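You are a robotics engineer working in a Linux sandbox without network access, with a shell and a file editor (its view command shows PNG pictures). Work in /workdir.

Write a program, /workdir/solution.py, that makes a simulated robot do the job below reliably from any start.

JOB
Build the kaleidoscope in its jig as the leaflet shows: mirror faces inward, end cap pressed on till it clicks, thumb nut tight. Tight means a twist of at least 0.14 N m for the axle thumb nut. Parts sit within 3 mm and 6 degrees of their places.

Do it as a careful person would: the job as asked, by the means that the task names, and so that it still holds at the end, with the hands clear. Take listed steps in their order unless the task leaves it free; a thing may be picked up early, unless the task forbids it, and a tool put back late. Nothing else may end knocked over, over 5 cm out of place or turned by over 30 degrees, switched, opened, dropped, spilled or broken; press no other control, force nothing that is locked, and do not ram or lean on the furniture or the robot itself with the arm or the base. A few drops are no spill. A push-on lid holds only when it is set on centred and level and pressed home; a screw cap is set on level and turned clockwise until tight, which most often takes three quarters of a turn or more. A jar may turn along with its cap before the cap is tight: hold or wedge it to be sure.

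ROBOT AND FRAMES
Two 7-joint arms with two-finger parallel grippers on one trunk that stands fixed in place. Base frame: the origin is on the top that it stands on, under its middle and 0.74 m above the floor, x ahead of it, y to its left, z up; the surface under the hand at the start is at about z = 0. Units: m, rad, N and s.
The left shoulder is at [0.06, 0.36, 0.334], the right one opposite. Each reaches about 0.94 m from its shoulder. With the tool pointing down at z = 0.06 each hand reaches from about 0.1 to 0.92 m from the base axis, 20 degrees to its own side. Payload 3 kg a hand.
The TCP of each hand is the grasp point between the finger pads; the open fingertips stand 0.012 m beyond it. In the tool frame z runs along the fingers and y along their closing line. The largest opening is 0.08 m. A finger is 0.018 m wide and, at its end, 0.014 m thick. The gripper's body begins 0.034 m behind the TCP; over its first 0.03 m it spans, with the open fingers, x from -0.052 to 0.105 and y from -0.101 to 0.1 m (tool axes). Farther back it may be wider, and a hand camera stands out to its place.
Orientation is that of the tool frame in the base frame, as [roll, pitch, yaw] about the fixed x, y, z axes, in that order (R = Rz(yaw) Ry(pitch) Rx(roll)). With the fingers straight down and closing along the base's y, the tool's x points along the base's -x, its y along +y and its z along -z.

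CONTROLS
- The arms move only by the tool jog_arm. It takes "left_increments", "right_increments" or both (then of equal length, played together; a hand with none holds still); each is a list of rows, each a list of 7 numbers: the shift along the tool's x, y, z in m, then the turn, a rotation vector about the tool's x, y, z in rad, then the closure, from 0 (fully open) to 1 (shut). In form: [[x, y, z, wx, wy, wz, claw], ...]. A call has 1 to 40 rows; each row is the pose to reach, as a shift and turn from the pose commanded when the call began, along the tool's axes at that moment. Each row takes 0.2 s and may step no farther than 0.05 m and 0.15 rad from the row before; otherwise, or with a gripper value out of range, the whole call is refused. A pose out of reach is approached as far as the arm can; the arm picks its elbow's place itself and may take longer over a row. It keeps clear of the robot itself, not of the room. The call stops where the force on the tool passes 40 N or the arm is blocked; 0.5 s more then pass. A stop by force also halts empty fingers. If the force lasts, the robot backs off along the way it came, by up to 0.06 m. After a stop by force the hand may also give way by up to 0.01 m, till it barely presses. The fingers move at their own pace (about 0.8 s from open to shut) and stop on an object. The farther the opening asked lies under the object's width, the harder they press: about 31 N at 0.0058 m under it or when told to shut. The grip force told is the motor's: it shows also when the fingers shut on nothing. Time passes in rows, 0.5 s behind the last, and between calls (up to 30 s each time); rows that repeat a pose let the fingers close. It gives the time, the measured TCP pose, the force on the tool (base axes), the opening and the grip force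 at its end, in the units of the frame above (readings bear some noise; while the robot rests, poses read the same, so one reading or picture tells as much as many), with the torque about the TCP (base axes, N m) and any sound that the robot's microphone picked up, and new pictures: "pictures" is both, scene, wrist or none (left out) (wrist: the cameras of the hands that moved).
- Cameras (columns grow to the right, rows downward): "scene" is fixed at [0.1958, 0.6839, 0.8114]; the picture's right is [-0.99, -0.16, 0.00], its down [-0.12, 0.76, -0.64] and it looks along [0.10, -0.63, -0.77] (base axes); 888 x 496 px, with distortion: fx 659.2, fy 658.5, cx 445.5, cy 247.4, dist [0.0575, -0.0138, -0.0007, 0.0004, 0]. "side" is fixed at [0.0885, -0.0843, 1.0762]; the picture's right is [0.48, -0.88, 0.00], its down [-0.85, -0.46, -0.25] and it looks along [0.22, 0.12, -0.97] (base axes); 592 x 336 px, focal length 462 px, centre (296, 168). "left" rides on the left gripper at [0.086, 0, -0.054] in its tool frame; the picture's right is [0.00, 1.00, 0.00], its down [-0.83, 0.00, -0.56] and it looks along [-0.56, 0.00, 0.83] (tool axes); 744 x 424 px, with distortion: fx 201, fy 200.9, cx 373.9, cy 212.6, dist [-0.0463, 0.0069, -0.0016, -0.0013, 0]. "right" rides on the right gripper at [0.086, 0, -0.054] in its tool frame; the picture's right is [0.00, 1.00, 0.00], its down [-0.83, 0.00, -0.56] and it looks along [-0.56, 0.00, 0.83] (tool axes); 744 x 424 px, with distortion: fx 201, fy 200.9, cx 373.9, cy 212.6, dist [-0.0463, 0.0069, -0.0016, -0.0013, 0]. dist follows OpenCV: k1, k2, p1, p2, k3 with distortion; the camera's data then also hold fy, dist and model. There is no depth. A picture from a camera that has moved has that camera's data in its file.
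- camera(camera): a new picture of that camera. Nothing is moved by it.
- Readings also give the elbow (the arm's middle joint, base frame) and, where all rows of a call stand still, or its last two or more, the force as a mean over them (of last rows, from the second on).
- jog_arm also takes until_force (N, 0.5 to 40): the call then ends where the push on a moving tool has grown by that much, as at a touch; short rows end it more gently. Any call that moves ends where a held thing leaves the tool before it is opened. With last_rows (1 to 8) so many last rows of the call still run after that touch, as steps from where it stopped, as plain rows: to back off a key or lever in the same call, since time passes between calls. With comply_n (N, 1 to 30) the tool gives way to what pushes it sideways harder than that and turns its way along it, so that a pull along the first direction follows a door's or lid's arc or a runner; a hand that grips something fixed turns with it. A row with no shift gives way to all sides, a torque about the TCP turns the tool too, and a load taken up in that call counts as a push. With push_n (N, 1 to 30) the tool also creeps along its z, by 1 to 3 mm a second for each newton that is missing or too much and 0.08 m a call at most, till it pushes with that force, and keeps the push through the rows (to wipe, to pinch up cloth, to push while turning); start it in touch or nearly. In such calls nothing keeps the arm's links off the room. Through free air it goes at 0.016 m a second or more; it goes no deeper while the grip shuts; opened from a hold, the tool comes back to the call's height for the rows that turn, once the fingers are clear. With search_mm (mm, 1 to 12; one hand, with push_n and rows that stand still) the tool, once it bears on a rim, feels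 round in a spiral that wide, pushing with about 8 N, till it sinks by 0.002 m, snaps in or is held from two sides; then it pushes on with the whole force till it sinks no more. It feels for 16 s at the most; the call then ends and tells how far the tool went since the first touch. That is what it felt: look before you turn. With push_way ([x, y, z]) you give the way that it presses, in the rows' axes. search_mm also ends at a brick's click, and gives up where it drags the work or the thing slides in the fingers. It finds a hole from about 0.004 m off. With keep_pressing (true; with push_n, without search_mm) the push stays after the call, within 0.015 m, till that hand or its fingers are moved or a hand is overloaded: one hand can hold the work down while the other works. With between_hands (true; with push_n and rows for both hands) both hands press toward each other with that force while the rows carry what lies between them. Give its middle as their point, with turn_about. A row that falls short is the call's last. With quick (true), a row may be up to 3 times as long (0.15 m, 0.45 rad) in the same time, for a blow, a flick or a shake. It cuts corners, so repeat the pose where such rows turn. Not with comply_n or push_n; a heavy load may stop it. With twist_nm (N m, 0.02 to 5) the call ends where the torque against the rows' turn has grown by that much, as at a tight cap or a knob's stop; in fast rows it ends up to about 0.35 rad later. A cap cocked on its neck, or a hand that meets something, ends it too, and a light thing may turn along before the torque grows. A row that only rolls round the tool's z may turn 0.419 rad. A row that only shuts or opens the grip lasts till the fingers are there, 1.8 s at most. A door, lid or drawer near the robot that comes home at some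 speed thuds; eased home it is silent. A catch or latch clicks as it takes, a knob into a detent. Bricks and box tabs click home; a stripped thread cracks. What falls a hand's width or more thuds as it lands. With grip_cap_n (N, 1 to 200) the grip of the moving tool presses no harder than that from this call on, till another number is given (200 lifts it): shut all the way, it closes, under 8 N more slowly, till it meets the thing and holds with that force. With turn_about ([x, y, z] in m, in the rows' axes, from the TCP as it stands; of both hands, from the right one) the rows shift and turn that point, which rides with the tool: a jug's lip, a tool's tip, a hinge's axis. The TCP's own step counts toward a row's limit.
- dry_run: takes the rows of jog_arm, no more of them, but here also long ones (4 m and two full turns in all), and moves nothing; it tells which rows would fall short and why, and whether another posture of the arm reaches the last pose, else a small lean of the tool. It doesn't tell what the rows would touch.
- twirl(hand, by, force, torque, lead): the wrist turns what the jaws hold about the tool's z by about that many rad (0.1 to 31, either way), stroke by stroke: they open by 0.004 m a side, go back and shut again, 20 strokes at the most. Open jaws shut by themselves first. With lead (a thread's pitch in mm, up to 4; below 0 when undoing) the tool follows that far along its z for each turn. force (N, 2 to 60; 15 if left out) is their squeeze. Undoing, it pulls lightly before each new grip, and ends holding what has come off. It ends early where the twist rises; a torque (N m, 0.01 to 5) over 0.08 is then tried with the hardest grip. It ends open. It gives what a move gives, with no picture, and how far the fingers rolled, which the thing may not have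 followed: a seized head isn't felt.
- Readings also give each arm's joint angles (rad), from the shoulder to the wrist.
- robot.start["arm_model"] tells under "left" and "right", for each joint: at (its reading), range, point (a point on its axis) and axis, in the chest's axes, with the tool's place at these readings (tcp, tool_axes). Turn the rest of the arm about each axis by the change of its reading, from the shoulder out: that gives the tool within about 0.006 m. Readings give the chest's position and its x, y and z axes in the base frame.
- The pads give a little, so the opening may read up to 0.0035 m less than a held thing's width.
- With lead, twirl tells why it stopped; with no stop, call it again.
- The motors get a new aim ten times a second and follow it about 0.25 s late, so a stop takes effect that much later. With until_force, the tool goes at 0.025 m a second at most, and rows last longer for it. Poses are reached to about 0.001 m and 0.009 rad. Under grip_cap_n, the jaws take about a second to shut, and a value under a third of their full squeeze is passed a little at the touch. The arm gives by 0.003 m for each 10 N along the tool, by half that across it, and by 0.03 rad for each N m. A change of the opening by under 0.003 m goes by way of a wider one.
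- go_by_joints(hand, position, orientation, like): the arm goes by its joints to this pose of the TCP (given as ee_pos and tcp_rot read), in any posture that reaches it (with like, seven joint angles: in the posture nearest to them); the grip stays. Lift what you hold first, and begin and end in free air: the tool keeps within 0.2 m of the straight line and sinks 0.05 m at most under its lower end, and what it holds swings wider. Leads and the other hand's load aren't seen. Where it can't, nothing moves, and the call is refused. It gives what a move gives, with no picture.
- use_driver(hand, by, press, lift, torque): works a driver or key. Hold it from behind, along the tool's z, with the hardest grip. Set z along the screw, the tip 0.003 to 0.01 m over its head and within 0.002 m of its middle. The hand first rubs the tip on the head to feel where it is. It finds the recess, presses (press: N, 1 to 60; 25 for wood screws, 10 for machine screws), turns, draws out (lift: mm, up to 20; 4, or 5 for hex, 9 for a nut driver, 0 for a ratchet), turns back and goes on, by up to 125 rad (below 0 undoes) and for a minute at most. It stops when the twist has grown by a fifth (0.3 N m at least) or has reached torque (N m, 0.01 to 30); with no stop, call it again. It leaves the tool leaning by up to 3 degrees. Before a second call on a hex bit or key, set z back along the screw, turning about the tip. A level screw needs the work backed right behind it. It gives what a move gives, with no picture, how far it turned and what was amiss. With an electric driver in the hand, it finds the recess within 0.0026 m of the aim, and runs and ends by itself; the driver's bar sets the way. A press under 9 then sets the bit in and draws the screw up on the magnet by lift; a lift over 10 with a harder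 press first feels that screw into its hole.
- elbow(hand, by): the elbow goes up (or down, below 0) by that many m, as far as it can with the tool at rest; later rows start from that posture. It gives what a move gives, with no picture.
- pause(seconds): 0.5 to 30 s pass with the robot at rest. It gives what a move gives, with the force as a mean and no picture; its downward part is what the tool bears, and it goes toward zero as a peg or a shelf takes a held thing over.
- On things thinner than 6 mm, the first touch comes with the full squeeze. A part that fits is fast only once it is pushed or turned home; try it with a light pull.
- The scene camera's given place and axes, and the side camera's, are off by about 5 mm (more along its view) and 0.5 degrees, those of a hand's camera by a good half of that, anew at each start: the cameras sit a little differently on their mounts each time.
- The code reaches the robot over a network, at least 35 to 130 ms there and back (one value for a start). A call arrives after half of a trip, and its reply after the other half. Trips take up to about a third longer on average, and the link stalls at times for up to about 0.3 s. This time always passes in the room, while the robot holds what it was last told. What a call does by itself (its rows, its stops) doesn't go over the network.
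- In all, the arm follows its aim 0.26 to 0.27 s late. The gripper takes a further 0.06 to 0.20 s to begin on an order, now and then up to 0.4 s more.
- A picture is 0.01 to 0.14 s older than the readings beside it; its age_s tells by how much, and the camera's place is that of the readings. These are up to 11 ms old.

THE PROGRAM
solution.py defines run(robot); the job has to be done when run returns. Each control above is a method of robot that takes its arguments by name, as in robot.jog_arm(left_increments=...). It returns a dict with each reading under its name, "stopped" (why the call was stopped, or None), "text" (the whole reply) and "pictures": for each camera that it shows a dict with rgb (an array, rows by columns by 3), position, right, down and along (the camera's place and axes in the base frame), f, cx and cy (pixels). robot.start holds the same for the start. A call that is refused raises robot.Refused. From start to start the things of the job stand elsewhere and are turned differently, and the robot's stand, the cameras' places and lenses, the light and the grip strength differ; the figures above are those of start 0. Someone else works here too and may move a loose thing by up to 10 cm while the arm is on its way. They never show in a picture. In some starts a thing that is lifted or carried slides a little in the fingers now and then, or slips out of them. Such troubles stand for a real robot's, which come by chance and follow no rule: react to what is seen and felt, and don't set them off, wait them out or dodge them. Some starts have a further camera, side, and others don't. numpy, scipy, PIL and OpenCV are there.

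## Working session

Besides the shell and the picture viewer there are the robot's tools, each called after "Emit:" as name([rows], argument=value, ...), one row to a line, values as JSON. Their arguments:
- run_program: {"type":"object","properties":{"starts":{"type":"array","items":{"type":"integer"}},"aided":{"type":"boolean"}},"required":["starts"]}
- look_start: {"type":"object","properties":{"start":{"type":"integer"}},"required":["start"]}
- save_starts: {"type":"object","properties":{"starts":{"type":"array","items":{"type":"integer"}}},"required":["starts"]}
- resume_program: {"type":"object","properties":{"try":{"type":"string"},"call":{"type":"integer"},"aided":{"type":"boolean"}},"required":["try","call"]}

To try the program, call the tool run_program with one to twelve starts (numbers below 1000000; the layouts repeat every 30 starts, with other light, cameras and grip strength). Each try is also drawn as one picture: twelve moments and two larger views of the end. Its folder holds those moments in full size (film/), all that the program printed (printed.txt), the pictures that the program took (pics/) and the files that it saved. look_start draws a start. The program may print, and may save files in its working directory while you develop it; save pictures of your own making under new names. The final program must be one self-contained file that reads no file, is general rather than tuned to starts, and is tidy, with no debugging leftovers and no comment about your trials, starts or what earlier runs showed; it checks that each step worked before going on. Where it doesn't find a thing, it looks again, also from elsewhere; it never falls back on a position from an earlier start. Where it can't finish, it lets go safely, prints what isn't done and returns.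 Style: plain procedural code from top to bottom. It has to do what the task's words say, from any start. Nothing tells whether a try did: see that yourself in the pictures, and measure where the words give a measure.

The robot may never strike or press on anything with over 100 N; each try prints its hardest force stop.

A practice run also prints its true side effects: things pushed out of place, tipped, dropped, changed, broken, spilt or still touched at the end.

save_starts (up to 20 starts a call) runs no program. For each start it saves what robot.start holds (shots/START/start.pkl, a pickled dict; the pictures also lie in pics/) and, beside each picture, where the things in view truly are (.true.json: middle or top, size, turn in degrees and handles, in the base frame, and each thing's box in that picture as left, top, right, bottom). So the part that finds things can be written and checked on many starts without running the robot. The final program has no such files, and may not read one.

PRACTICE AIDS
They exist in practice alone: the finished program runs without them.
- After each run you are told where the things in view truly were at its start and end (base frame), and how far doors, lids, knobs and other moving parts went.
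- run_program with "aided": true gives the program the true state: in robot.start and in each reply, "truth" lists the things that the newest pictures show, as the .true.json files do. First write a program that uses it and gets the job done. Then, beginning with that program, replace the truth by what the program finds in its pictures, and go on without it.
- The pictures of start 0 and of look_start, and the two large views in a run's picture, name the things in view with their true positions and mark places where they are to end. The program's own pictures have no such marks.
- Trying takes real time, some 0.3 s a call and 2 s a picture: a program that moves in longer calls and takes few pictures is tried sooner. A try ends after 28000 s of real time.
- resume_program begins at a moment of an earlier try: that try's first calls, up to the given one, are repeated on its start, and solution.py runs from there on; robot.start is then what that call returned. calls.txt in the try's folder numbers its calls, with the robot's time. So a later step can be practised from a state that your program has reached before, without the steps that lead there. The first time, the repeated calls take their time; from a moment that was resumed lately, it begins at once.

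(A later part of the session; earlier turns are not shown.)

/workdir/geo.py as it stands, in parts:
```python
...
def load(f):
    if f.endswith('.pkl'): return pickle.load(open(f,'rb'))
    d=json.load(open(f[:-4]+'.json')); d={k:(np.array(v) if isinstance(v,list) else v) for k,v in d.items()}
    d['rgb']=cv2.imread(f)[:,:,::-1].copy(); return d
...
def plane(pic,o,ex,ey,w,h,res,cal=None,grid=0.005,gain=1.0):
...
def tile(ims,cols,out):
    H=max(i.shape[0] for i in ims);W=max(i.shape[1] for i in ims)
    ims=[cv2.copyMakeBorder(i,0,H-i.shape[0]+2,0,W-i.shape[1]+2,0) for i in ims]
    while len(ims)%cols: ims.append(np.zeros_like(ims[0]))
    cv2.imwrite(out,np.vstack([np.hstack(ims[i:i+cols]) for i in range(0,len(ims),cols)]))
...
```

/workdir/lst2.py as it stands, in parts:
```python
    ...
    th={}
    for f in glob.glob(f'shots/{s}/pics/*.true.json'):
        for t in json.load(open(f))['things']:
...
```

View /workdir/v/a.png

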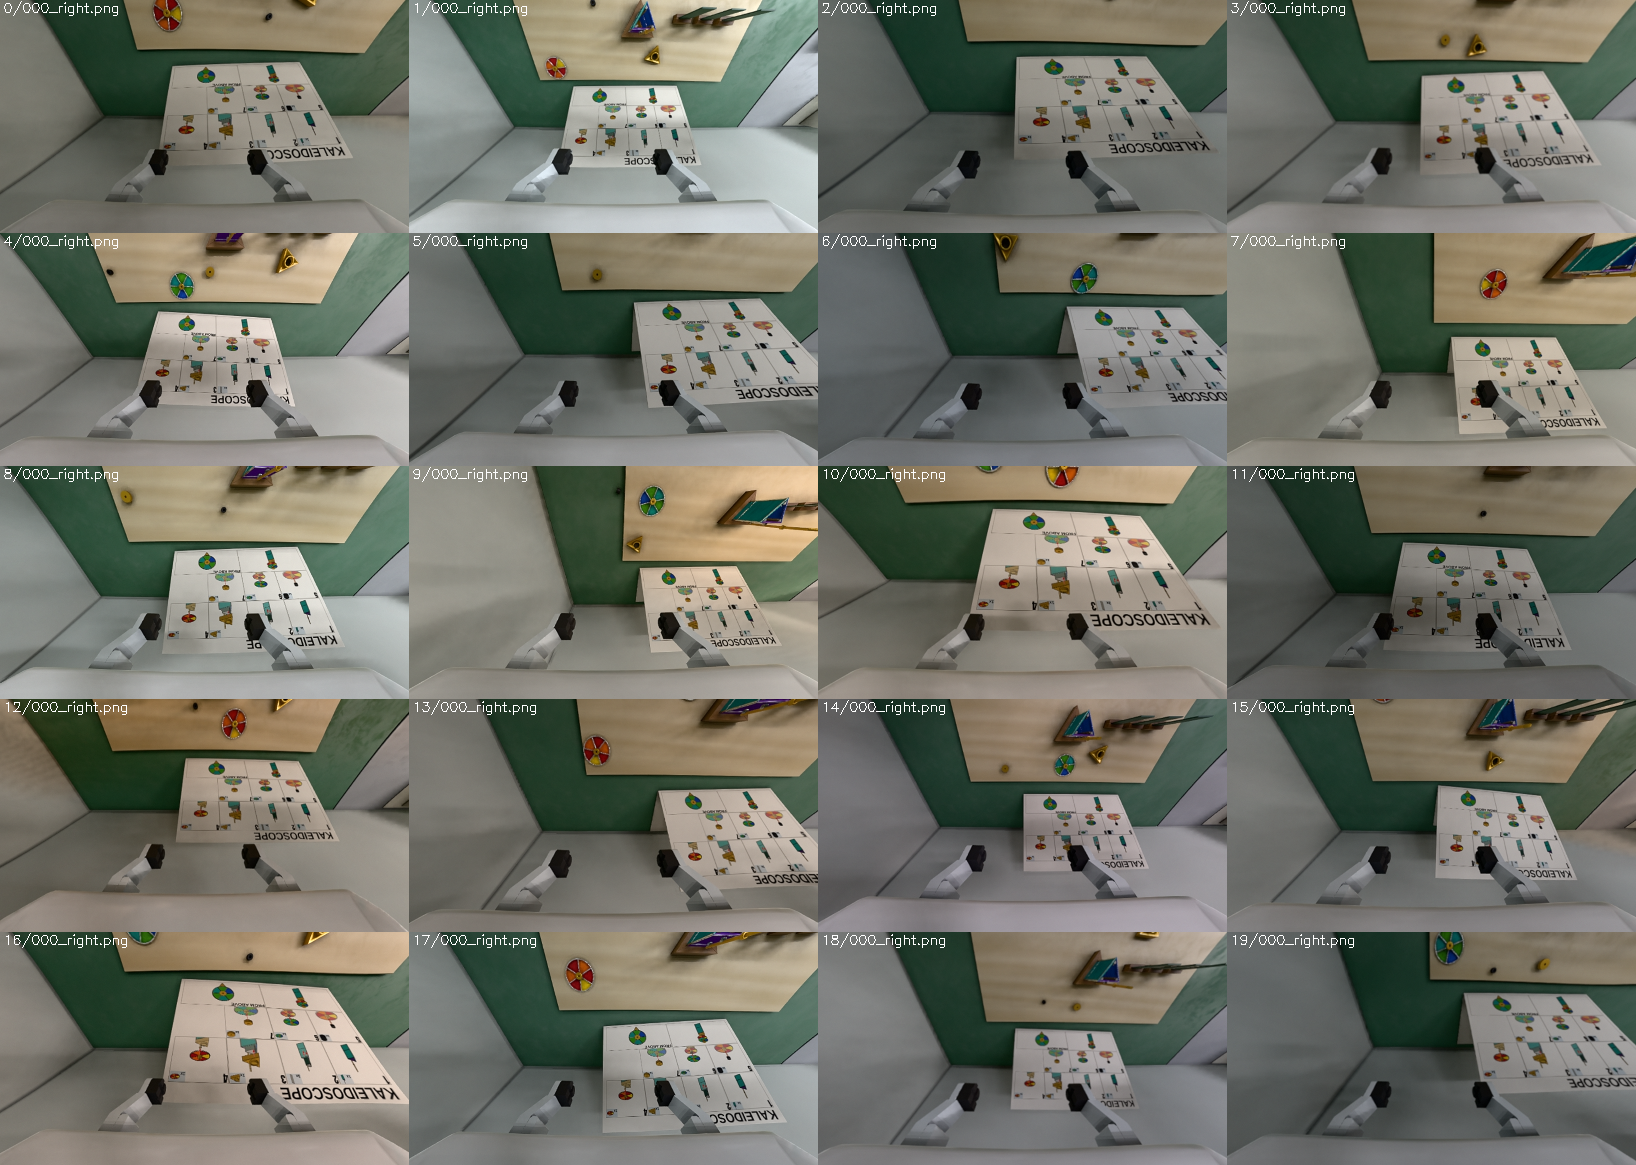

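```bash
cd /workdir && python - <<'E'
from geo import *
import json,glob
ims=[]
for s in range(0,30):
    p=load(f'shots/{s}/pics/000_right.png')
    B=None
    for f in glob.glob(f'shots/{s}/pics/*.true.json'):
        for t in json.load(open(f))['things']:
            if 'board' in t['name']: B=t['centre']
    im=plane(p,[0.55,-0.45,0],[0,-1,0],[1,0,0],0.7,0.6,0.0026,grid=0)
    for y in np.arange(-0.8,-0.1,0.1):
        x=int((-(y+0.45)+0.35)/0.0026); cv2.line(im,(x,0),(x,230),(0,0,255) if abs(y+.6)<.01 else (255,255,255),1)
    for xx in np.arange(0.3,0.85,0.1):
        y=int((0.3-(xx-0.55))/0.0026); cv2.line(im,(0,y),(8,y),(0,0,255) if abs(xx-.7)<.01 else (255,255,255),1)
    cv2.putText(im,f'{s} {B[:2] if B else None}',(3,225),0,0.45,(0,255,255),1)
    ims.append(im)
tile(ims,6,'v/a.png')
E
```

```text
(no output)
```

View /workdir/v/a.png

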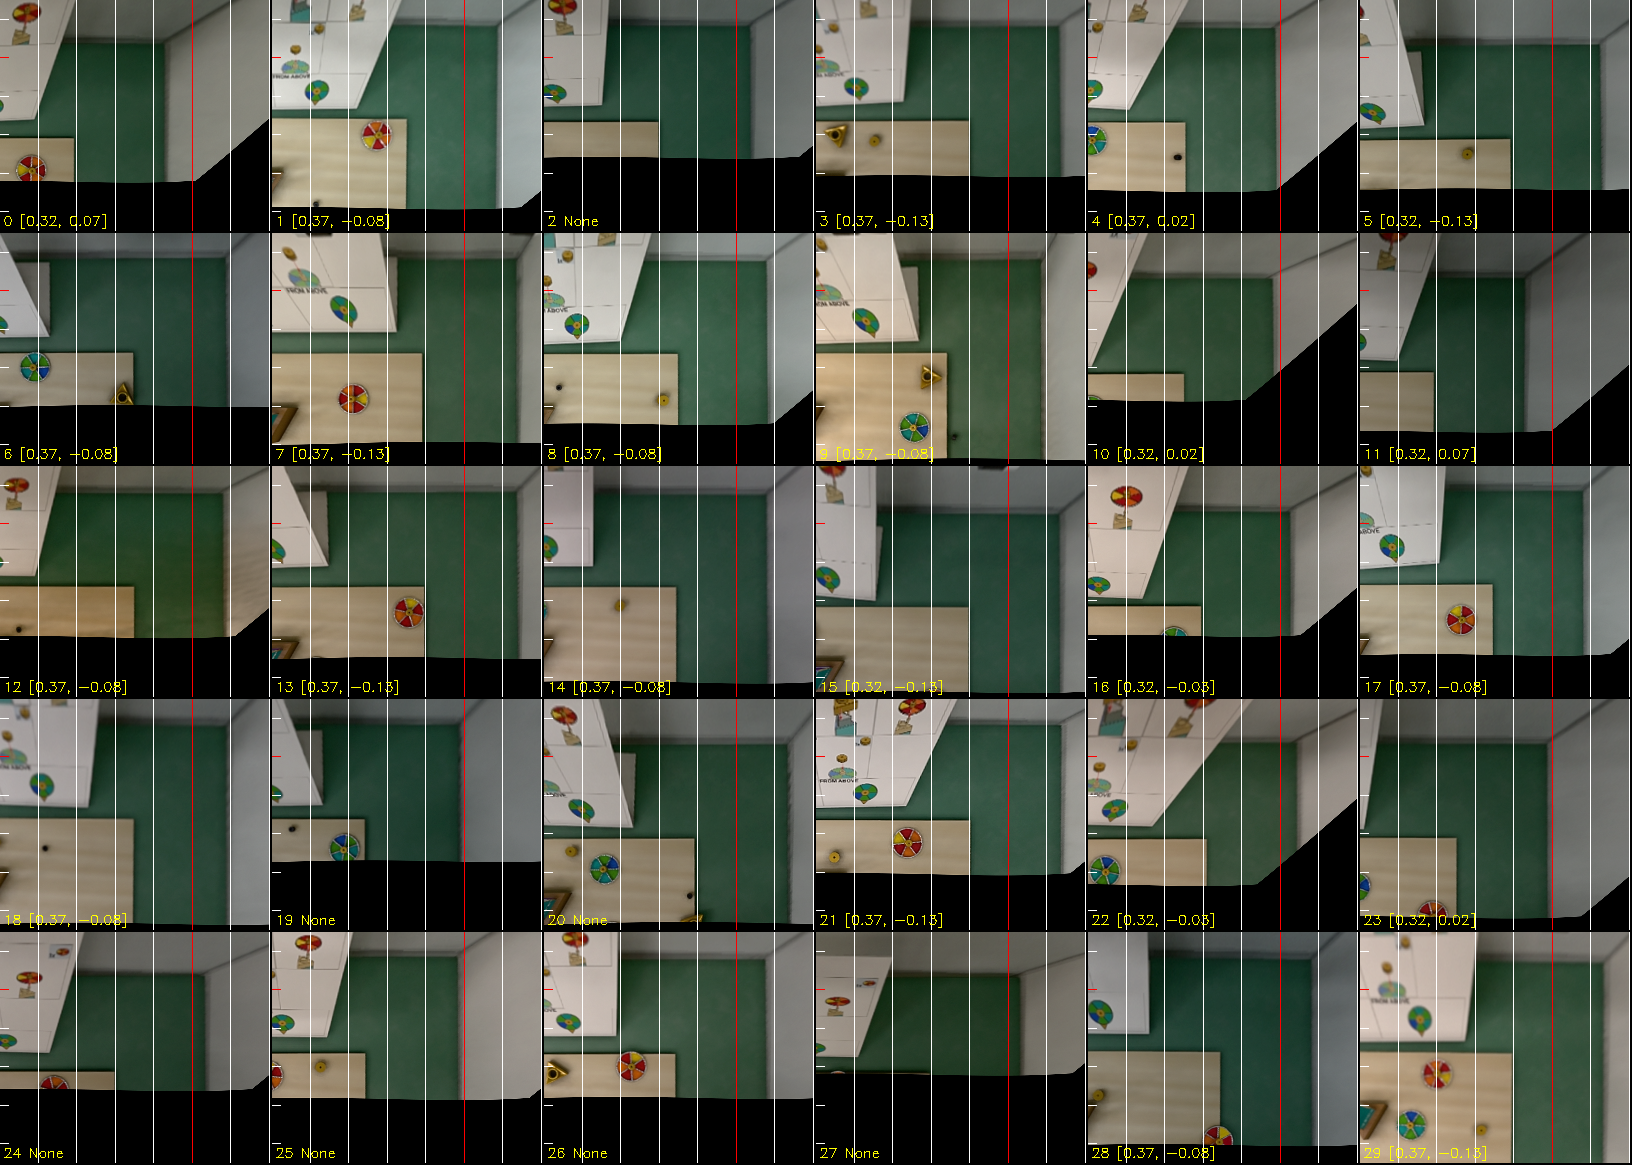

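```bash
cd /workdir && cat > dl.py <<'E'
import numpy as np, cv2, pickle
from scipy.spatial.transform import Rotation as Rot
DOWN=np.diag([-1.,1.,-1.])
S={}
def Rz(a): return Rot.from_euler('z',a,degrees=True).as_matrix()
def Ry(a): return Rot.from_euler('y',a,degrees=True).as_matrix()
def Rx(a): return Rot.from_euler('x',a,degrees=True).as_matrix()
def V(*a): return np.array(a,float)
def init(robot,claw=None):
    S['r']=robot; S['last']=dict(robot.start); S['claw']={'left':0,'right':0}; S['n']=0
    if claw: S['claw'].update(claw)
    S['aim']={h:pose(h) for h in('left','right')}
def pose(h):
    d=S['last']; return np.array(d[h+'_ee_pos']),Rot.from_euler('xyz',d[h+'_tcp_rot']).as_matrix()
def note(d):
    S['last']={**S['last'],**d}; return d
def extra(r):
    keys=[k for k in r if not k.startswith(('left_','right_','chest')) and k not in('stopped','text','t','truth','pictures')]
    return {k:r[k] for k in keys}
def rep(tag,h,r):
    p,R=S['aim'][h]; p1,R1=pose(h)
    print(tag,h[0],np.round(p1*1000,1),'e',np.round((p1-p)*1000,1),np.round(Rot.from_matrix(R1@R.T).as_rotvec()*1000),'F',r.get(h+'_mean force',r[h+'_ft_force']),'M',r[h+'_moment'],'w',r[h+'_grip_width'],r[h+'_finger_force'],(r['stopped'] or '')[:200], extra(r) or '')
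def go(h,p=None,R=None,claw=None,step=0.04,turn=0.14,hold=2,tag='go',**kw):
    p0,R0=S['aim'][h]
    if R is None: R=R0
    if p is None: p=p0
    if claw is not None: S['claw'][h]=claw
    d=R0.T@(np.array(p)-p0); w=Rot.from_matrix(R0.T@R).as_rotvec()
    n=int(max(1,np.ceil(np.linalg.norm(d)/step),np.ceil(np.linalg.norm(w)/turn)))
    n=min(n,40-hold)
    rows=[[*map(float,d*k/n),*map(float,w*k/n),float(S['claw'][h])] for k in range(1,n+1)]
    rows+= [rows[-1]]*hold
    r=note(S['r'].jog_arm(**{h+'_increments':rows},**kw))
    S['aim'][h]=(np.array(p,float),R)
    rep(tag,h,r)
    p1,R1=pose(h)
    if r['stopped'] or np.linalg.norm(p1-p)>0.008 or 'push_n' in kw or 'comply_n' in kw: S['aim'][h]=(p1,R1)
    return r
def fine(h,p,R,tol=0.00035,tries=6,**kw):
    p=np.array(p); go(h,p,R,**kw)
    for i in range(tries):
        p1,R1=pose(h); e=p1-p
        if np.abs(e[:2]).max()<tol: return
        a=S['aim'][h][0]
        go(h,a-e*0.8+V(0,0,0.003),R,hold=0,tag=' dith'); go(h,a-e*0.8,R,tag=' fine')
def snap(cam,name=None):
    r=S['r'].camera(camera=cam)
    pic=r['pictures'][cam]; note(r)
    S['n']+=1
    pic=dict(pic); pic['reply']={k:v for k,v in S['last'].items() if k not in('pictures','arm_model')}; pic['truth']=r.get('truth')
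    pickle.dump(pic,open(f"{name or 'p%03d'%S['n']}.pkl",'wb'))
    return pic
def truth(word):
    for t in S['last'].get('truth') or []:
        if word in t['name']: print('   truth',t['name'],t['centre'],t['yaw'],t['tilt'],t['foot_top_z'])
def claw_for(w): return 1-w/0.08
E
cat > solution.py <<'E'
import sys
sys.path.insert(0,'/workdir')
from dl import *
def run(robot):
    init(robot); h='right'
    go('left',V(0.30,0.68,0.42),DOWN)
    B=V(.32,.07,0)
    go(h,V(0.40,0.05,0.33),Rz(90)@DOWN)
    R=Ry(-35)@Rz(180)@DOWN
    print(R)
    go(h,V(0.36,0.15,0.30),Rz(170)@DOWN)
    m=B+V(-.021,.13,0.139)
    go(h,m+V(0,0,.12),R,claw=claw_for(.044)); snap(h)
    go(h,m+V(0,0,.03),R); snap(h)
    fine(h,m,R,step=.01); snap(h)
    go(h,claw=1,hold=5); snap(h); truth('mirror')
    go(h,m+V(0,0,.03),step=.005); snap(h); truth('mirror')
    go(h,m+V(0,0,.13),step=.02); snap(h); truth('mirror')
    a=B+V(.0116,0,0.139+0.107)
    go(h,a+V(0,0,.012)); snap(h); truth('mirror')
    for dx,dy in [(0,0),(-1,0),(-2,0),(-3,0),(-4,0),(1,0),(2,0),(3,0),(0,1),(0,2),(0,-1),(0,-2)]:
        q=a+V(dx,dy,0)/1000
        print('PROBE',dx,dy)
        fine(h,q+V(0,0,.005),R,tries=2)
        go(h,S['aim'][h][0]+V(0,0,-.015),step=.001,until_force=3,tag='  down')
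        go(h,S['aim'][h][0]*V(1,1,0)+V(0,0,a[2]+.006),hold=0,tag='  up')
    snap(h); truth('mirror')
E
```

```text
(no output)
```

Emit:
run_program(starts=[0], aided=true)

```text
start 0: the program ran to its end; ended at 132 s after 94 calls; force stops 0; side effects: ks mirror0 is still touched; picture: runs/011_start0/film.png
truly, at the start (base frame, m): mirror strip middle [0.299, 0.2, 0.077], turned -90.0 degrees; mirror strip middle [0.299, 0.265, 0.077], turned -90.0 degrees; mirror strip middle [0.299, 0.33, 0.077], turned -90.0 degrees; red colour wheel middle [0.404, -0.181, 0.019], turned -122.0 degrees; green colour wheel middle [0.243, -0.295, 0.018], turned 57.0 degrees; black spacer middle [0.408, 0.086, 0.017], turned 41.0 degrees; brass end cap middle [0.352, 0.173, 0.024], turned -109.0 degrees; axle thumb nut middle [0.245, 0.033, 0.019], turned 123.0 degrees; kaleidoscope leaflet middle [0.622, 0.023, 0.133], turned -88.0 degrees; kaleidoscope barrel middle [0.317, 0.07, 0.106], turned -90.0 degrees; kaleidoscope work board middle [0.32, 0.07, 0.021], turned -90.0 degrees
truly, at the end (base frame, m): mirror strip middle [0.331, 0.068, 0.191], turned -90.0 degrees; mirror strip middle [0.299, 0.265, 0.077], turned -90.0 degrees; mirror strip middle [0.299, 0.33, 0.077], turned -90.0 degrees; red colour wheel middle [0.404, -0.181, 0.019], turned -122.0 degrees; green colour wheel middle [0.243, -0.295, 0.018], turned 57.0 degrees; black spacer middle [0.408, 0.086, 0.017], turned 41.0 degrees; brass end cap middle [0.352, 0.173, 0.024], turned -109.0 degrees; axle thumb nut middle [0.245, 0.033, 0.019], turned 123.0 degrees; kaleidoscope barrel middle [0.317, 0.07, 0.106], turned -90.0 degrees; kaleidoscope work board middle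 [0.32, 0.07, 0.021], turned -90.0 degrees; kaleidoscope leaflet middle [0.622, 0.023, 0.133], turned -88.0 degrees; label middle [0.249, 0.8, 0.075], turned -90.0 degrees; label feeder middle [0.286, 0.8, 0.038], turned -90.0 degrees
02, 0.02, 0.0] w 0.0313 31.0  {"right joints allow a turn about the tool's z of": [4.363, -2.269]}
 fine r [332.   68.8 251.8] e [0.1 0.1 0.4] [-0.  4. -0.] F [0.17, 0.12, -0.26] M [-0.02, 0.04, -0.04] w 0.0313 30.8  {"right joints allow a turn about the tool's z of": [4.363, -2.269]}
  down r [332.2  68.8 237.1] e [0.3 0.1 0.7] [ 1.  4. -0.] F [-0.12, 0.6, 0.03] M [0.09, 0.02, -0.01] w 0.0313 30.4  {"right joints allow a turn about the tool's z of": [3.316, -2.269]}
  up r [331.7  68.8 251.9] e [-0.2  0.1 -0.1] [-0.  5. -0.] F [1.0, 0.2, -0.2] M [0.0, -0.01, -0.03] w 0.0313 30.8  {"right joints allow a turn about the tool's z of": [4.363, -2.269]}
PROBE 0 -2
go r [330.8  68.6 251. ] e [-0.8  0.6  0. ] [-0.  4. -0.] F [0.03, 0.05, -0.31] M [-0.02, -0.01, 0.0] w 0.0313 31.3  {"right joints allow a turn about the tool's z of": [4.363, -2.269]}
 dith r [331.7  67.6 254.2] e [-0.5  0.1  0.2] [-0.  5. -0.] F [0.9, 0.1, -1.2] M [0.04, -0.01, 0.0] w 0.0313 30.7  {"right joints allow a turn about the tool's z of": [4.363, -2.269]}
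 fine r [331.9  66.7 251.6] e [-0.3 -0.8  0.6] [-0.  4. -0.] F [-0.23, 0.26, -0.25] M [-0.01, 0.0, 0.0] w 0.0313 30.7  {"right joints allow a turn about the tool's z of": [4.363, -2.269]}
 dith r [331.8  68.  253.6] e [-0.2 -0.6  0.1] [-0.  4. -0.] F [0.2, -0.4, -0.6] M [-0.03, -0.01, 0.02] w 0.0313 31.7  {"right joints allow a turn about the tool's z of": [4.363, -2.269]}
 fine r [331.7  68.6 250.6] e [-0.3  0.   0.1] [-0.  4. -1.] F [-0.12, -0.16, -0.48] M [-0.01, 0.0, 0.01] w 0.0313 30.8  {"right joints allow a turn about the tool's z of": [3.316, -2.269]}
  down r [331.2  68.6 244.1] e [-0.8  0.   8.6] [1. 5. 1.] F [-1.1, 0.5, -0.1] M [0.01, 0.06, 0.06] w 0.0313 31.0 stopped in row 9 (right hand): the force on the tool changed by as much as was asked; the commanded pose now lies on the row's line, as far along as the tool got {"right joints allow a turn about the tool's z of": [3.316, -2.269], 'stopped in row 9 (right hand)': "the force on the tool changed by as much as was asked; the commanded pose now lies on the row's line, as far along as the tool got"}
  up r [331.4  68.3 252. ] e [ 0.2 -0.3  0. ] [-2. -1. -1.] F [0.6, -0.7, 0.5] M [-0.02, 0.02, 0.0] w 0.0313 31.0  {"right joints allow a turn about the tool's z of": [4.363, -2.269]}
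   truth mirror strip [0.331, 0.068, 0.191] -90.0 1 [0.13, 0.252]
   truth mirror strip [0.299, 0.265, 0.077] -90.0 1 [0.016, 0.138]
   truth mirror strip [0.299, 0.33, 0.077] -90.0 1 [0.016, 0.138]
```

```bash
cd /workdir && grep -v -e dith -e '  up' runs/011_start0/printed.txt | cut -c1-260
```

```text
go l [299.6 678.8 420.7] e [-0.4 -1.2  0.7] [-1. -0.  1.] F [-0.45, 0.46, -0.08] M [0.03, 0.04, -0.01] w 0.08 0.1  {"left joints allow a turn about the tool's z of": [3.665, -4.014]}
go r [400.5  49.3 329.6] e [ 0.5 -0.7 -0.4] [-2. -4. -5.] F [-0.43, 0.23, 0.1] M [-0.04, -0.02, 0.03] w 0.0804 0.0  {"right joints allow a turn about the tool's z of": [2.793, -2.793]}
[[ 8.19152044e-01 -1.00317193e-16  5.73576436e-01]
 [-1.22464680e-16 -1.00000000e+00  0.00000000e+00]
 [ 5.73576436e-01 -7.02428547e-17 -8.19152044e-01]]
go r [360.  150.9 299.2] e [ 0.   0.9 -0.8] [-4.  3.  4.] F [0.02, 0.03, 0.13] M [0.02, -0.01, 0.04] w 0.0804 0.1  {"right joints allow a turn about the tool's z of": [4.014, -1.745]}
go r [300.5 200.5 260. ] e [1.5 0.5 1. ] [ 1. -2. -4.] F [-0.18, -0.11, -0.07] M [0.05, 0.0, -0.01] w 0.0439 0.1  {"right joints allow a turn about the tool's z of": [3.316, -2.443]}
go r [299.  199.8 169. ] e [ 0.  -0.2  0. ] [ 1. -0. -3.] F [0.21, 0.04, -0.15] M [-0.03, 0.0, -0.03] w 0.0439 0.1  {"right joints allow a turn about the tool's z of": [3.142, -2.618]}
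go r [299.5 199.7 139.3] e [ 0.5 -0.3  0.3] [ 1. -0. -3.] F [-0.26, -0.04, -0.36] M [-0.03, 0.0, -0.02] w 0.0439 0.1  {"right joints allow a turn about the tool's z of": [3.142, -2.618]}
 fine r [299.2 200.1 138.1] e [ 0.6 -0.1 -0.7] [-0. -0. -4.] F [0.26, -0.54, -0.09] M [-0.01, -0.03, 0.02] w 0.0439 0.1  {"right joints allow a turn about the tool's z of": [3.142, -2.618]}
go r [299.2 200.1 138.1] e [ 0.6 -0.1 -0.7] [ 1. -0. -4.] F [0.11, -0.04, -0.03] M [-0.02, 0.01, -0.01] w 0.0313 31.2  {"right joints allow a turn about the tool's z of": [3.142, -2.618]}
   truth mirror strip [0.299, 0.2, 0.077] -90.0 1 [0.016, 0.138]
   truth mirror strip [0.299, 0.265, 0.077] -90.0 1 [0.016, 0.138]
   truth mirror strip [0.299, 0.33, 0.077] -90.0 1 [0.016, 0.138]
go r [299.1 200.  168.8] e [ 0.1  0.  -0.2] [ 1. -0. -4.] F [-0.01, 0.26, 0.09] M [-0.03, 0.02, 0.06] w 0.0313 30.4  {"right joints allow a turn about the tool's z of": [3.142, -2.618]}
   truth mirror strip [0.299, 0.2, 0.108] -90.0 1 [0.047, 0.169]
   truth mirror strip [0.299, 0.265, 0.077] -90.0 1 [0.016, 0.138]
   truth mirror strip [0.299, 0.33, 0.077] -90.0 1 [0.016, 0.138]
go r [299.3 199.8 268.6] e [ 0.3 -0.2 -0.4] [ 1. -0. -4.] F [0.07, -0.2, 0.06] M [0.02, 0.03, -0.01] w 0.0313 31.0  {"right joints allow a turn about the tool's z of": [3.316, -2.443]}
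   truth mirror strip [0.299, 0.2, 0.207] -90.0 1 [0.146, 0.269]
   truth mirror strip [0.299, 0.265, 0.077] -90.0 1 [0.016, 0.138]
   truth mirror strip [0.299, 0.33, 0.077] -90.0 1 [0.016, 0.138]
go r [333.1  70.8 257.9] e [ 1.5  0.8 -0.1] [ 0. -0. -3.] F [-0.18, -0.86, -0.47] M [0.03, 0.04, 0.0] w 0.0313 31.5  {"right joints allow a turn about the tool's z of": [4.363, -2.269]}
   truth mirror strip [0.333, 0.071, 0.197] -90.0 1 [0.136, 0.258]
   truth mirror strip [0.299, 0.265, 0.077] -90.0 1 [0.016, 0.138]
   truth mirror strip [0.299, 0.33, 0.077] -90.0 1 [0.016, 0.138]
PROBE 0 0
go r [333.4  69.8 251.5] e [ 1.8 -0.2  0.5] [ 1. -0. -4.] F [-0.03, 0.37, -0.4] M [0.05, -0.03, 0.03] w 0.0313 30.8  {"right joints allow a turn about the tool's z of": [3.316, -2.269]}
 fine r [331.4  70.7 251.6] e [1.2 0.5 1. ] [ 2. -0. -3.] F [-0.5, -0.14, -0.22] M [0.01, 0.02, 0.0] w 0.0313 31.2  {"right joints allow a turn about the tool's z of": [3.316, -2.269]}
 fine r [331.   69.7 250.3] e [0.7 0.1 0.2] [ 1. -0. -3.] F [0.0, 0.21, -0.12] M [0.03, 0.02, -0.01] w 0.0313 31.7  {"right joints allow a turn about the tool's z of": [3.316, -2.269]}
  down r [331.   69.5 235.2] e [ 0.7 -0.1  0.1] [ 1. -0. -3.] F [0.25, -0.06, -0.08] M [0.0, -0.01, 0.0] w 0.0313 30.5  {"right joints allow a turn about the tool's z of": [3.316, -2.269]}
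PROBE -1 0
go r [331.3  70.3 251.3] e [0.7 0.3 0.3] [ 1. -0. -3.] F [-0.01, -0.07, -0.27] M [-0.02, -0.04, -0.01] w 0.0313 30.7  {"right joints allow a turn about the tool's z of": [3.316, -2.269]}
 fine r [330.3  69.9 251.6] e [0.3 0.1 0.8] [ 1. -0. -3.] F [-0.1, -0.18, -0.4] M [0.0, -0.03, -0.01] w 0.0313 30.4  {"right joints allow a turn about the tool's z of": [3.316, -2.269]}
  down r [330.2  70.5 235.6] e [ 0.2  0.7 -0.2] [ 1. -1. -3.] F [0.65, 0.25, -0.15] M [0.01, -0.05, 0.01] w 0.0313 30.9  {"right joints allow a turn about the tool's z of": [3.316, -2.269]}
PROBE -2 0
go r [329.2  69.8 251.9] e [-0.4 -0.2  0.9] [ 1. -0. -2.] F [-0.05, 0.04, -0.18] M [-0.03, 0.0, -0.04] w 0.0313 30.8  {"right joints allow a turn about the tool's z of": [3.316, -2.269]}
 fine r [330.   70.9 250.8] e [0.1 0.7 0.5] [ 1. -0. -3.] F [0.13, 0.0, -0.54] M [0.03, -0.01, -0.01] w 0.0313 30.9  {"right joints allow a turn about the tool's z of": [3.316, -2.269]}
 fine r [330.2  69.9 250.7] e [0.6 0.5 0.3] [ 1. -0. -3.] F [0.15, -0.13, -0.4] M [0.03, -0.01, 0.0] w 0.0313 31.2  {"right joints allow a turn about the tool's z of": [3.316, -2.269]}
  down r [330.   70.  241.1] e [0.4 0.6 5.7] [ 1. -0. -3.] F [0.0, -1.4, -0.2] M [0.0, -0.02, 0.02] w 0.0313 31.3 stopped in row 12 (right hand): the force on the tool changed by as much as was asked; the commanded pose now lies on the row's line, as far along
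PROBE -3 0
go r [329.   69.5 251.5] e [ 0.4 -0.5  0.5] [ 1. -0.  6.] F [-0.06, 0.18, -0.41] M [-0.01, 0.01, 0.0] w 0.0313 31.2  {"right joints allow a turn about the tool's z of": [4.363, -2.269]}
 fine r [328.8  69.5 250.7] e [ 0.5 -0.9  0.1] [ 1. -0.  6.] F [-0.11, -0.03, -0.17] M [0.0, 0.01, -0.01] w 0.0313 30.7  {"right joints allow a turn about the tool's z of": [3.316, -2.269]}
 fine r [328.9  70.6 251.6] e [ 0.8 -0.2  0.8] [ 1. -0.  6.] F [-0.24, 0.1, -0.04] M [0.01, 0.02, -0.01] w 0.0313 30.5  {"right joints allow a turn about the tool's z of": [3.316, -2.269]}
  down r [328.5  70.8 241.1] e [0.4 0.  5.3] [ 1. -0.  6.] F [-0.8, -0.6, 0.6] M [0.01, 0.04, 0.02] w 0.0313 30.8 stopped in row 14 (right hand): the force on the tool changed by as much as was asked; the commanded pose now lies on the row's line, as far along
PROBE -4 0
go r [327.   70.3 251.7] e [-0.6  0.3  0.7] [ 1. -0. -2.] F [0.11, 0.0, -0.23] M [0.0, 0.02, 0.03] w 0.0313 31.6  {"right joints allow a turn about the tool's z of": [3.316, -2.269]}
 fine r [328.3  69.2 250.4] e [ 0.2 -0.6 -0. ] [ 1. -0. -5.] F [-0.1, 0.32, -0.25] M [0.0, 0.0, -0.01] w 0.0313 31.3  {"right joints allow a turn about the tool's z of": [3.316, -2.269]}
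 fine r [327.9  70.  251.2] e [ 0.4 -0.4  0.3] [ 1. -0. -5.] F [0.07, -0.06, -0.14] M [-0.01, -0.01, -0.01] w 0.0313 31.2  {"right joints allow a turn about the tool's z of": [3.316, -2.269]}
  down r [327.7  70.2 241.2] e [ 0.2 -0.2  5.3] [ 0. -0. -3.] F [-0.1, -1.0, 0.8] M [-0.02, 0.02, 0.01] w 0.0313 30.8 stopped in row 13 (right hand): the force on the tool changed by as much as was asked; the commanded pose now lies on the row's line, as far a
PROBE 1 0
go r [331.5  69.4 250.8] e [-1.1 -0.6 -0.2] [ 1. -0. -4.] F [0.27, 0.25, -0.22] M [0.02, 0.01, 0.02] w 0.0313 31.2  {"right joints allow a turn about the tool's z of": [3.316, -2.269]}
 fine r [333.1  70.6 251.2] e [-0.4  0.1  0. ] [ 1. -0. -4.] F [-0.17, 0.06, -0.38] M [-0.03, -0.02, -0.01] w 0.0313 30.9  {"right joints allow a turn about the tool's z of": [3.316, -2.269]}
 fine r [332.5  69.3 251.2] e [-0.6 -0.7  0.2] [ 1. -0. -4.] F [-0.12, -0.13, -0.22] M [-0.05, -0.01, -0.02] w 0.0313 31.1  {"right joints allow a turn about the tool's z of": [3.316, -2.269]}
  down r [333.2  70.3 244.1] e [0.1 0.3 8.1] [ 1. -0. -4.] F [-0.7, -0.1, -0.3] M [0.01, -0.01, -0.02] w 0.0313 31.1 stopped in row 9 (right hand): the force on the tool changed by as much as was asked; the commanded pose now lies on the row's line, as far alo
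PROBE 2 0
go r [333.2  69.2 251.3] e [-0.4 -0.8  0.3] [-7. -2.  5.] F [0.46, 0.29, -0.13] M [0.01, 0.01, -0.01] w 0.0313 31.1  {"right joints allow a turn about the tool's z of": [3.316, -2.269]}
 fine r [333.4  70.4 251.3] e [-0.5 -0.2  0.5] [-7. -2.  5.] F [-0.13, 0.08, -0.22] M [0.02, 0.02, -0.02] w 0.0313 31.0  {"right joints allow a turn about the tool's z of": [3.316, -2.269]}
 fine r [333.3  70.6 250.9] e [-0.8  0.3  0.4] [-7. -2.  5.] F [0.06, -0.23, 0.1] M [-0.03, -0.01, -0.03] w 0.0313 31.2  {"right joints allow a turn about the tool's z of": [3.316, -2.269]}
  down r [332.8  69.6 244.2] e [-1.3 -0.7  8.7] [-7. -2.  5.] F [0.3, 0.8, 0.2] M [0.01, -0.03, -0.03] w 0.0313 31.0 stopped in row 9 (right hand): the force on the tool changed by as much as was asked; the commanded pose now lies on the row's line, as far alo
PROBE 3 0
go r [334.7  69.7 251.1] e [ 0.1 -0.3  0.1] [ 1. -2. -4.] F [0.21, 0.2, -0.07] M [0.01, 0.0, 0.04] w 0.0313 31.0  {"right joints allow a turn about the tool's z of": [3.316, -2.269]}
  down r [335.4  69.9 244.2] e [ 0.8 -0.1  8.2] [ 1. -0. -4.] F [-0.2, -0.4, 0.5] M [0.0, 0.02, -0.01] w 0.0313 31.1 stopped in row 10 (right hand): the force on the tool changed by as much as was asked; the commanded pose now lies on the row's line, as far al
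PROBE 0 1
go r [331.6  71.  251.5] e [ 0.  -0.   0.5] [ 1. -0.  5.] F [-0.35, 0.09, -0.05] M [0.03, -0.01, -0.05] w 0.0313 31.0  {"right joints allow a turn about the tool's z of": [3.316, -2.269]}
  down r [331.   70.8 236.2] e [-0.6 -0.2  0.2] [-0. -2.  3.] F [0.34, 0.1, -0.02] M [-0.01, -0.04, -0.01] w 0.0313 31.4  {"right joints allow a turn about the tool's z of": [3.316, -2.269]}
PROBE 0 2
go r [331.   71.3 250.6] e [-0.6 -0.7 -0.4] [-0. -0.  4.] F [-0.08, 0.12, 0.02] M [-0.01, -0.01, -0.02] w 0.0313 31.1  {"right joints allow a turn about the tool's z of": [3.316, -2.269]}
 fine r [332.   72.7 251.8] e [-0.1  0.1  0.5] [ 1. -0.  4.] F [0.03, 0.37, -0.35] M [0.01, -0.01, -0.03] w 0.0313 32.0  {"right joints allow a turn about the tool's z of": [3.316, -2.269]}
 fine r [332.2  72.2 251.4] e [0.4 0.2 0.7] [ 0. -0.  3.] F [0.07, -0.34, -0.22] M [0.01, 0.0, -0.02] w 0.0313 31.1  {"right joints allow a turn about the tool's z of": [3.316, -2.269]}
  down r [332.2  72.3 244. ] e [0.4 0.3 8.3] [ 1. -0.  4.] F [-0.8, -1.1, 0.5] M [0.03, 0.02, -0.01] w 0.0313 31.1 stopped in row 9 (right hand): the force on the tool changed by as much as was asked; the commanded pose now lies on the row's line, as far along
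PROBE 0 -1
go r [331.1  68.5 250.7] e [-0.5 -0.5 -0.3] [-0.  4. -0.] F [0.19, 0.06, -0.5] M [0.04, -0.02, -0.01] w 0.0313 31.0  {"right joints allow a turn about the tool's z of": [3.316, -2.269]}
 fine r [331.7  69.9 250.8] e [-0.3  0.5 -0.4] [-0.  4. -0.] F [0.14, -0.02, -0.71] M [0.0, -0.01, 0.01] w 0.0313 31.5  {"right joints allow a turn about the tool's z of": [3.316, -2.269]}
 fine r [332.   68.8 251.8] e [0.1 0.1 0.4] [-0.  4. -0.] F [0.17, 0.12, -0.26] M [-0.02, 0.04, -0.04] w 0.0313 30.8  {"right joints allow a turn about the tool's z of": [4.363, -2.269]}
  down r [332.2  68.8 237.1] e [0.3 0.1 0.7] [ 1.  4. -0.] F [-0.12, 0.6, 0.03] M [0.09, 0.02, -0.01] w 0.0313 30.4  {"right joints allow a turn about the tool's z of": [3.316, -2.269]}
PROBE 0 -2
go r [330.8  68.6 251. ] e [-0.8  0.6  0. ] [-0.  4. -0.] F [0.03, 0.05, -0.31] M [-0.02, -0.01, 0.0] w 0.0313 31.3  {"right joints allow a turn about the tool's z of": [4.363, -2.269]}
 fine r [331.9  66.7 251.6] e [-0.3 -0.8  0.6] [-0.  4. -0.] F [-0.23, 0.26, -0.25] M [-0.01, 0.0, 0.0] w 0.0313 30.7  {"right joints allow a turn about the tool's z of": [4.363, -2.269]}
 fine r [331.7  68.6 250.6] e [-0.3  0.   0.1] [-0.  4. -1.] F [-0.12, -0.16, -0.48] M [-0.01, 0.0, 0.01] w 0.0313 30.8  {"right joints allow a turn about the tool's z of": [3.316, -2.269]}
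  down r [331.2  68.6 244.1] e [-0.8  0.   8.6] [1. 5. 1.] F [-1.1, 0.5, -0.1] M [0.01, 0.06, 0.06] w 0.0313 31.0 stopped in row 9 (right hand): the force on the tool changed by as much as was asked; the commanded pose now lies on the row's line, as far along 
   truth mirror strip [0.331, 0.068, 0.191] -90.0 1 [0.13, 0.252]
   truth mirror strip [0.299, 0.265, 0.077] -90.0 1 [0.016, 0.138]
   truth mirror strip [0.299, 0.33, 0.077] -90.0 1 [0.016, 0.138]
```

```bash
cd /workdir && python - <<'E'
from geo import *
ims=[]
for i in (1,2,3,4,6,7):
    p=load('runs/011_start0/p%03d.pkl'%i); ims.append(cv2.resize(p['rgb'][110:400,230:520,::-1],None,fx=2,fy=2,interpolation=cv2.INTER_CUBIC))
tile(ims,3,'v/a.png')
E
```

```text
(no output)
```

View /workdir/v/a.png

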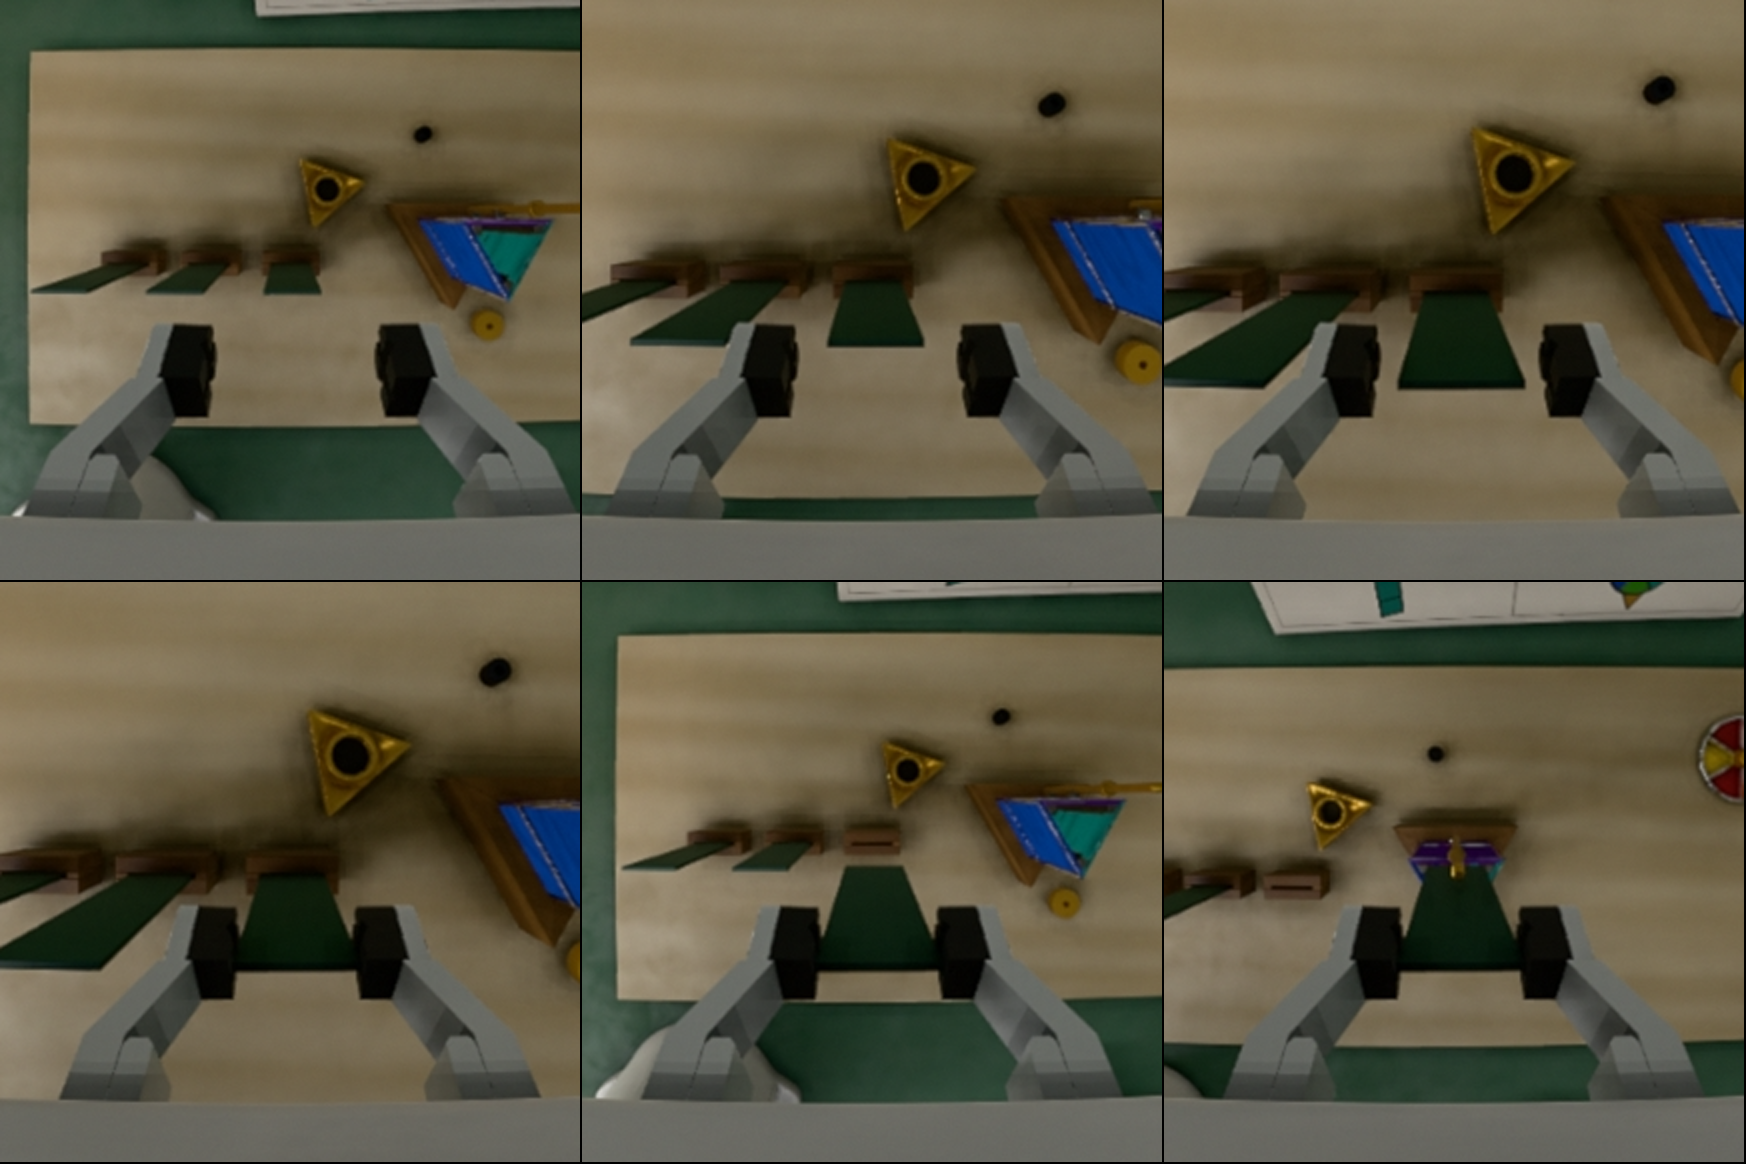

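```bash
cd /workdir && sed -i "s/not in('stopped','text','t','truth','pictures')\]/not in('stopped','text','t','truth','pictures') and 'joints allow' not in k and not k.startswith('stopped')]/; s/(r\['stopped'\] or '')\[:200\]/(r['stopped'] or '')[:110]/" dl.py && cat > solution.py <<'E'
import sys
sys.path.insert(0,'/workdir')
from dl import *
def run(robot):
    init(robot); h='right'
    go('left',V(0.30,0.68,0.42),DOWN)
    B=V(.32,.07,0)
    go(h,V(0.40,0.05,0.33),Rz(90)@DOWN)
    for k,(ang,lean) in enumerate([(0,-35),(-120,20),(-240,20)]):
        R=Ry(lean)@Rz(180)@DOWN
        go(h,V(0.36,0.10,0.30),Rz(90)@DOWN,hold=0)
        go(h,V(0.36,0.15,0.30),Rz(170)@DOWN,hold=0)
        m=B+V(-.021,.13+.065*k,0.139)
        go(h,m+V(0,0,.12),R,claw=claw_for(.044)); snap(h)
        go(h,m+V(0,0,.03),R,hold=0)
        fine(h,m,R,step=.01,tries=2)
        go(h,claw=1,hold=5)
        go(h,m+V(0,0,.03),step=.005)
        go(h,m+V(0,0,.145),step=.02); snap(h); truth('mirror')
        a=B+Rz(ang)@V(.0111,0,0.245)
        go(h,a+V(0,0,.04),Rz(ang/2)@R,hold=0)
        R=Rz(ang)@R
        go(h,a+V(0,0,.04),R); snap(h)
        for dx,dy in [(0,0),(-1,0),(1,0),(0,1),(0,-1),(1,1),(1,-1),(-1,1),(-1,-1)]:
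            q=a+Rz(ang)@V(dx,dy,0)/1000
            fine(h,q+V(0,0,.005),R,tries=2,step=.01)
            r=go(h,S['aim'][h][0]+V(0,0,-.02),step=.002,until_force=3,tag='  down')
            if not r['stopped']: break
            go(h,S['aim'][h][0]*V(1,1,0)+V(0,0,a[2]+.006),hold=0,tag='  up')
        snap(h)
        r=go(h,S['aim'][h][0]*V(1,1,0)+V(0,0,.135),step=.004,until_force=6,tag='  DEEP'); snap(h); truth('mirror')
        go(h,S['aim'][h][0]+V(0,0,.002))
        go(h,claw=claw_for(.042),hold=4); snap(h); truth('mirror')
        go(h,S['aim'][h][0]*V(1,1,0)+V(0,0,.26),step=.02,until_force=10); snap(h)
    print(S['last']['right_joint angles'],S['last']['right_elbow'])
E
```

```text
(no output)
```

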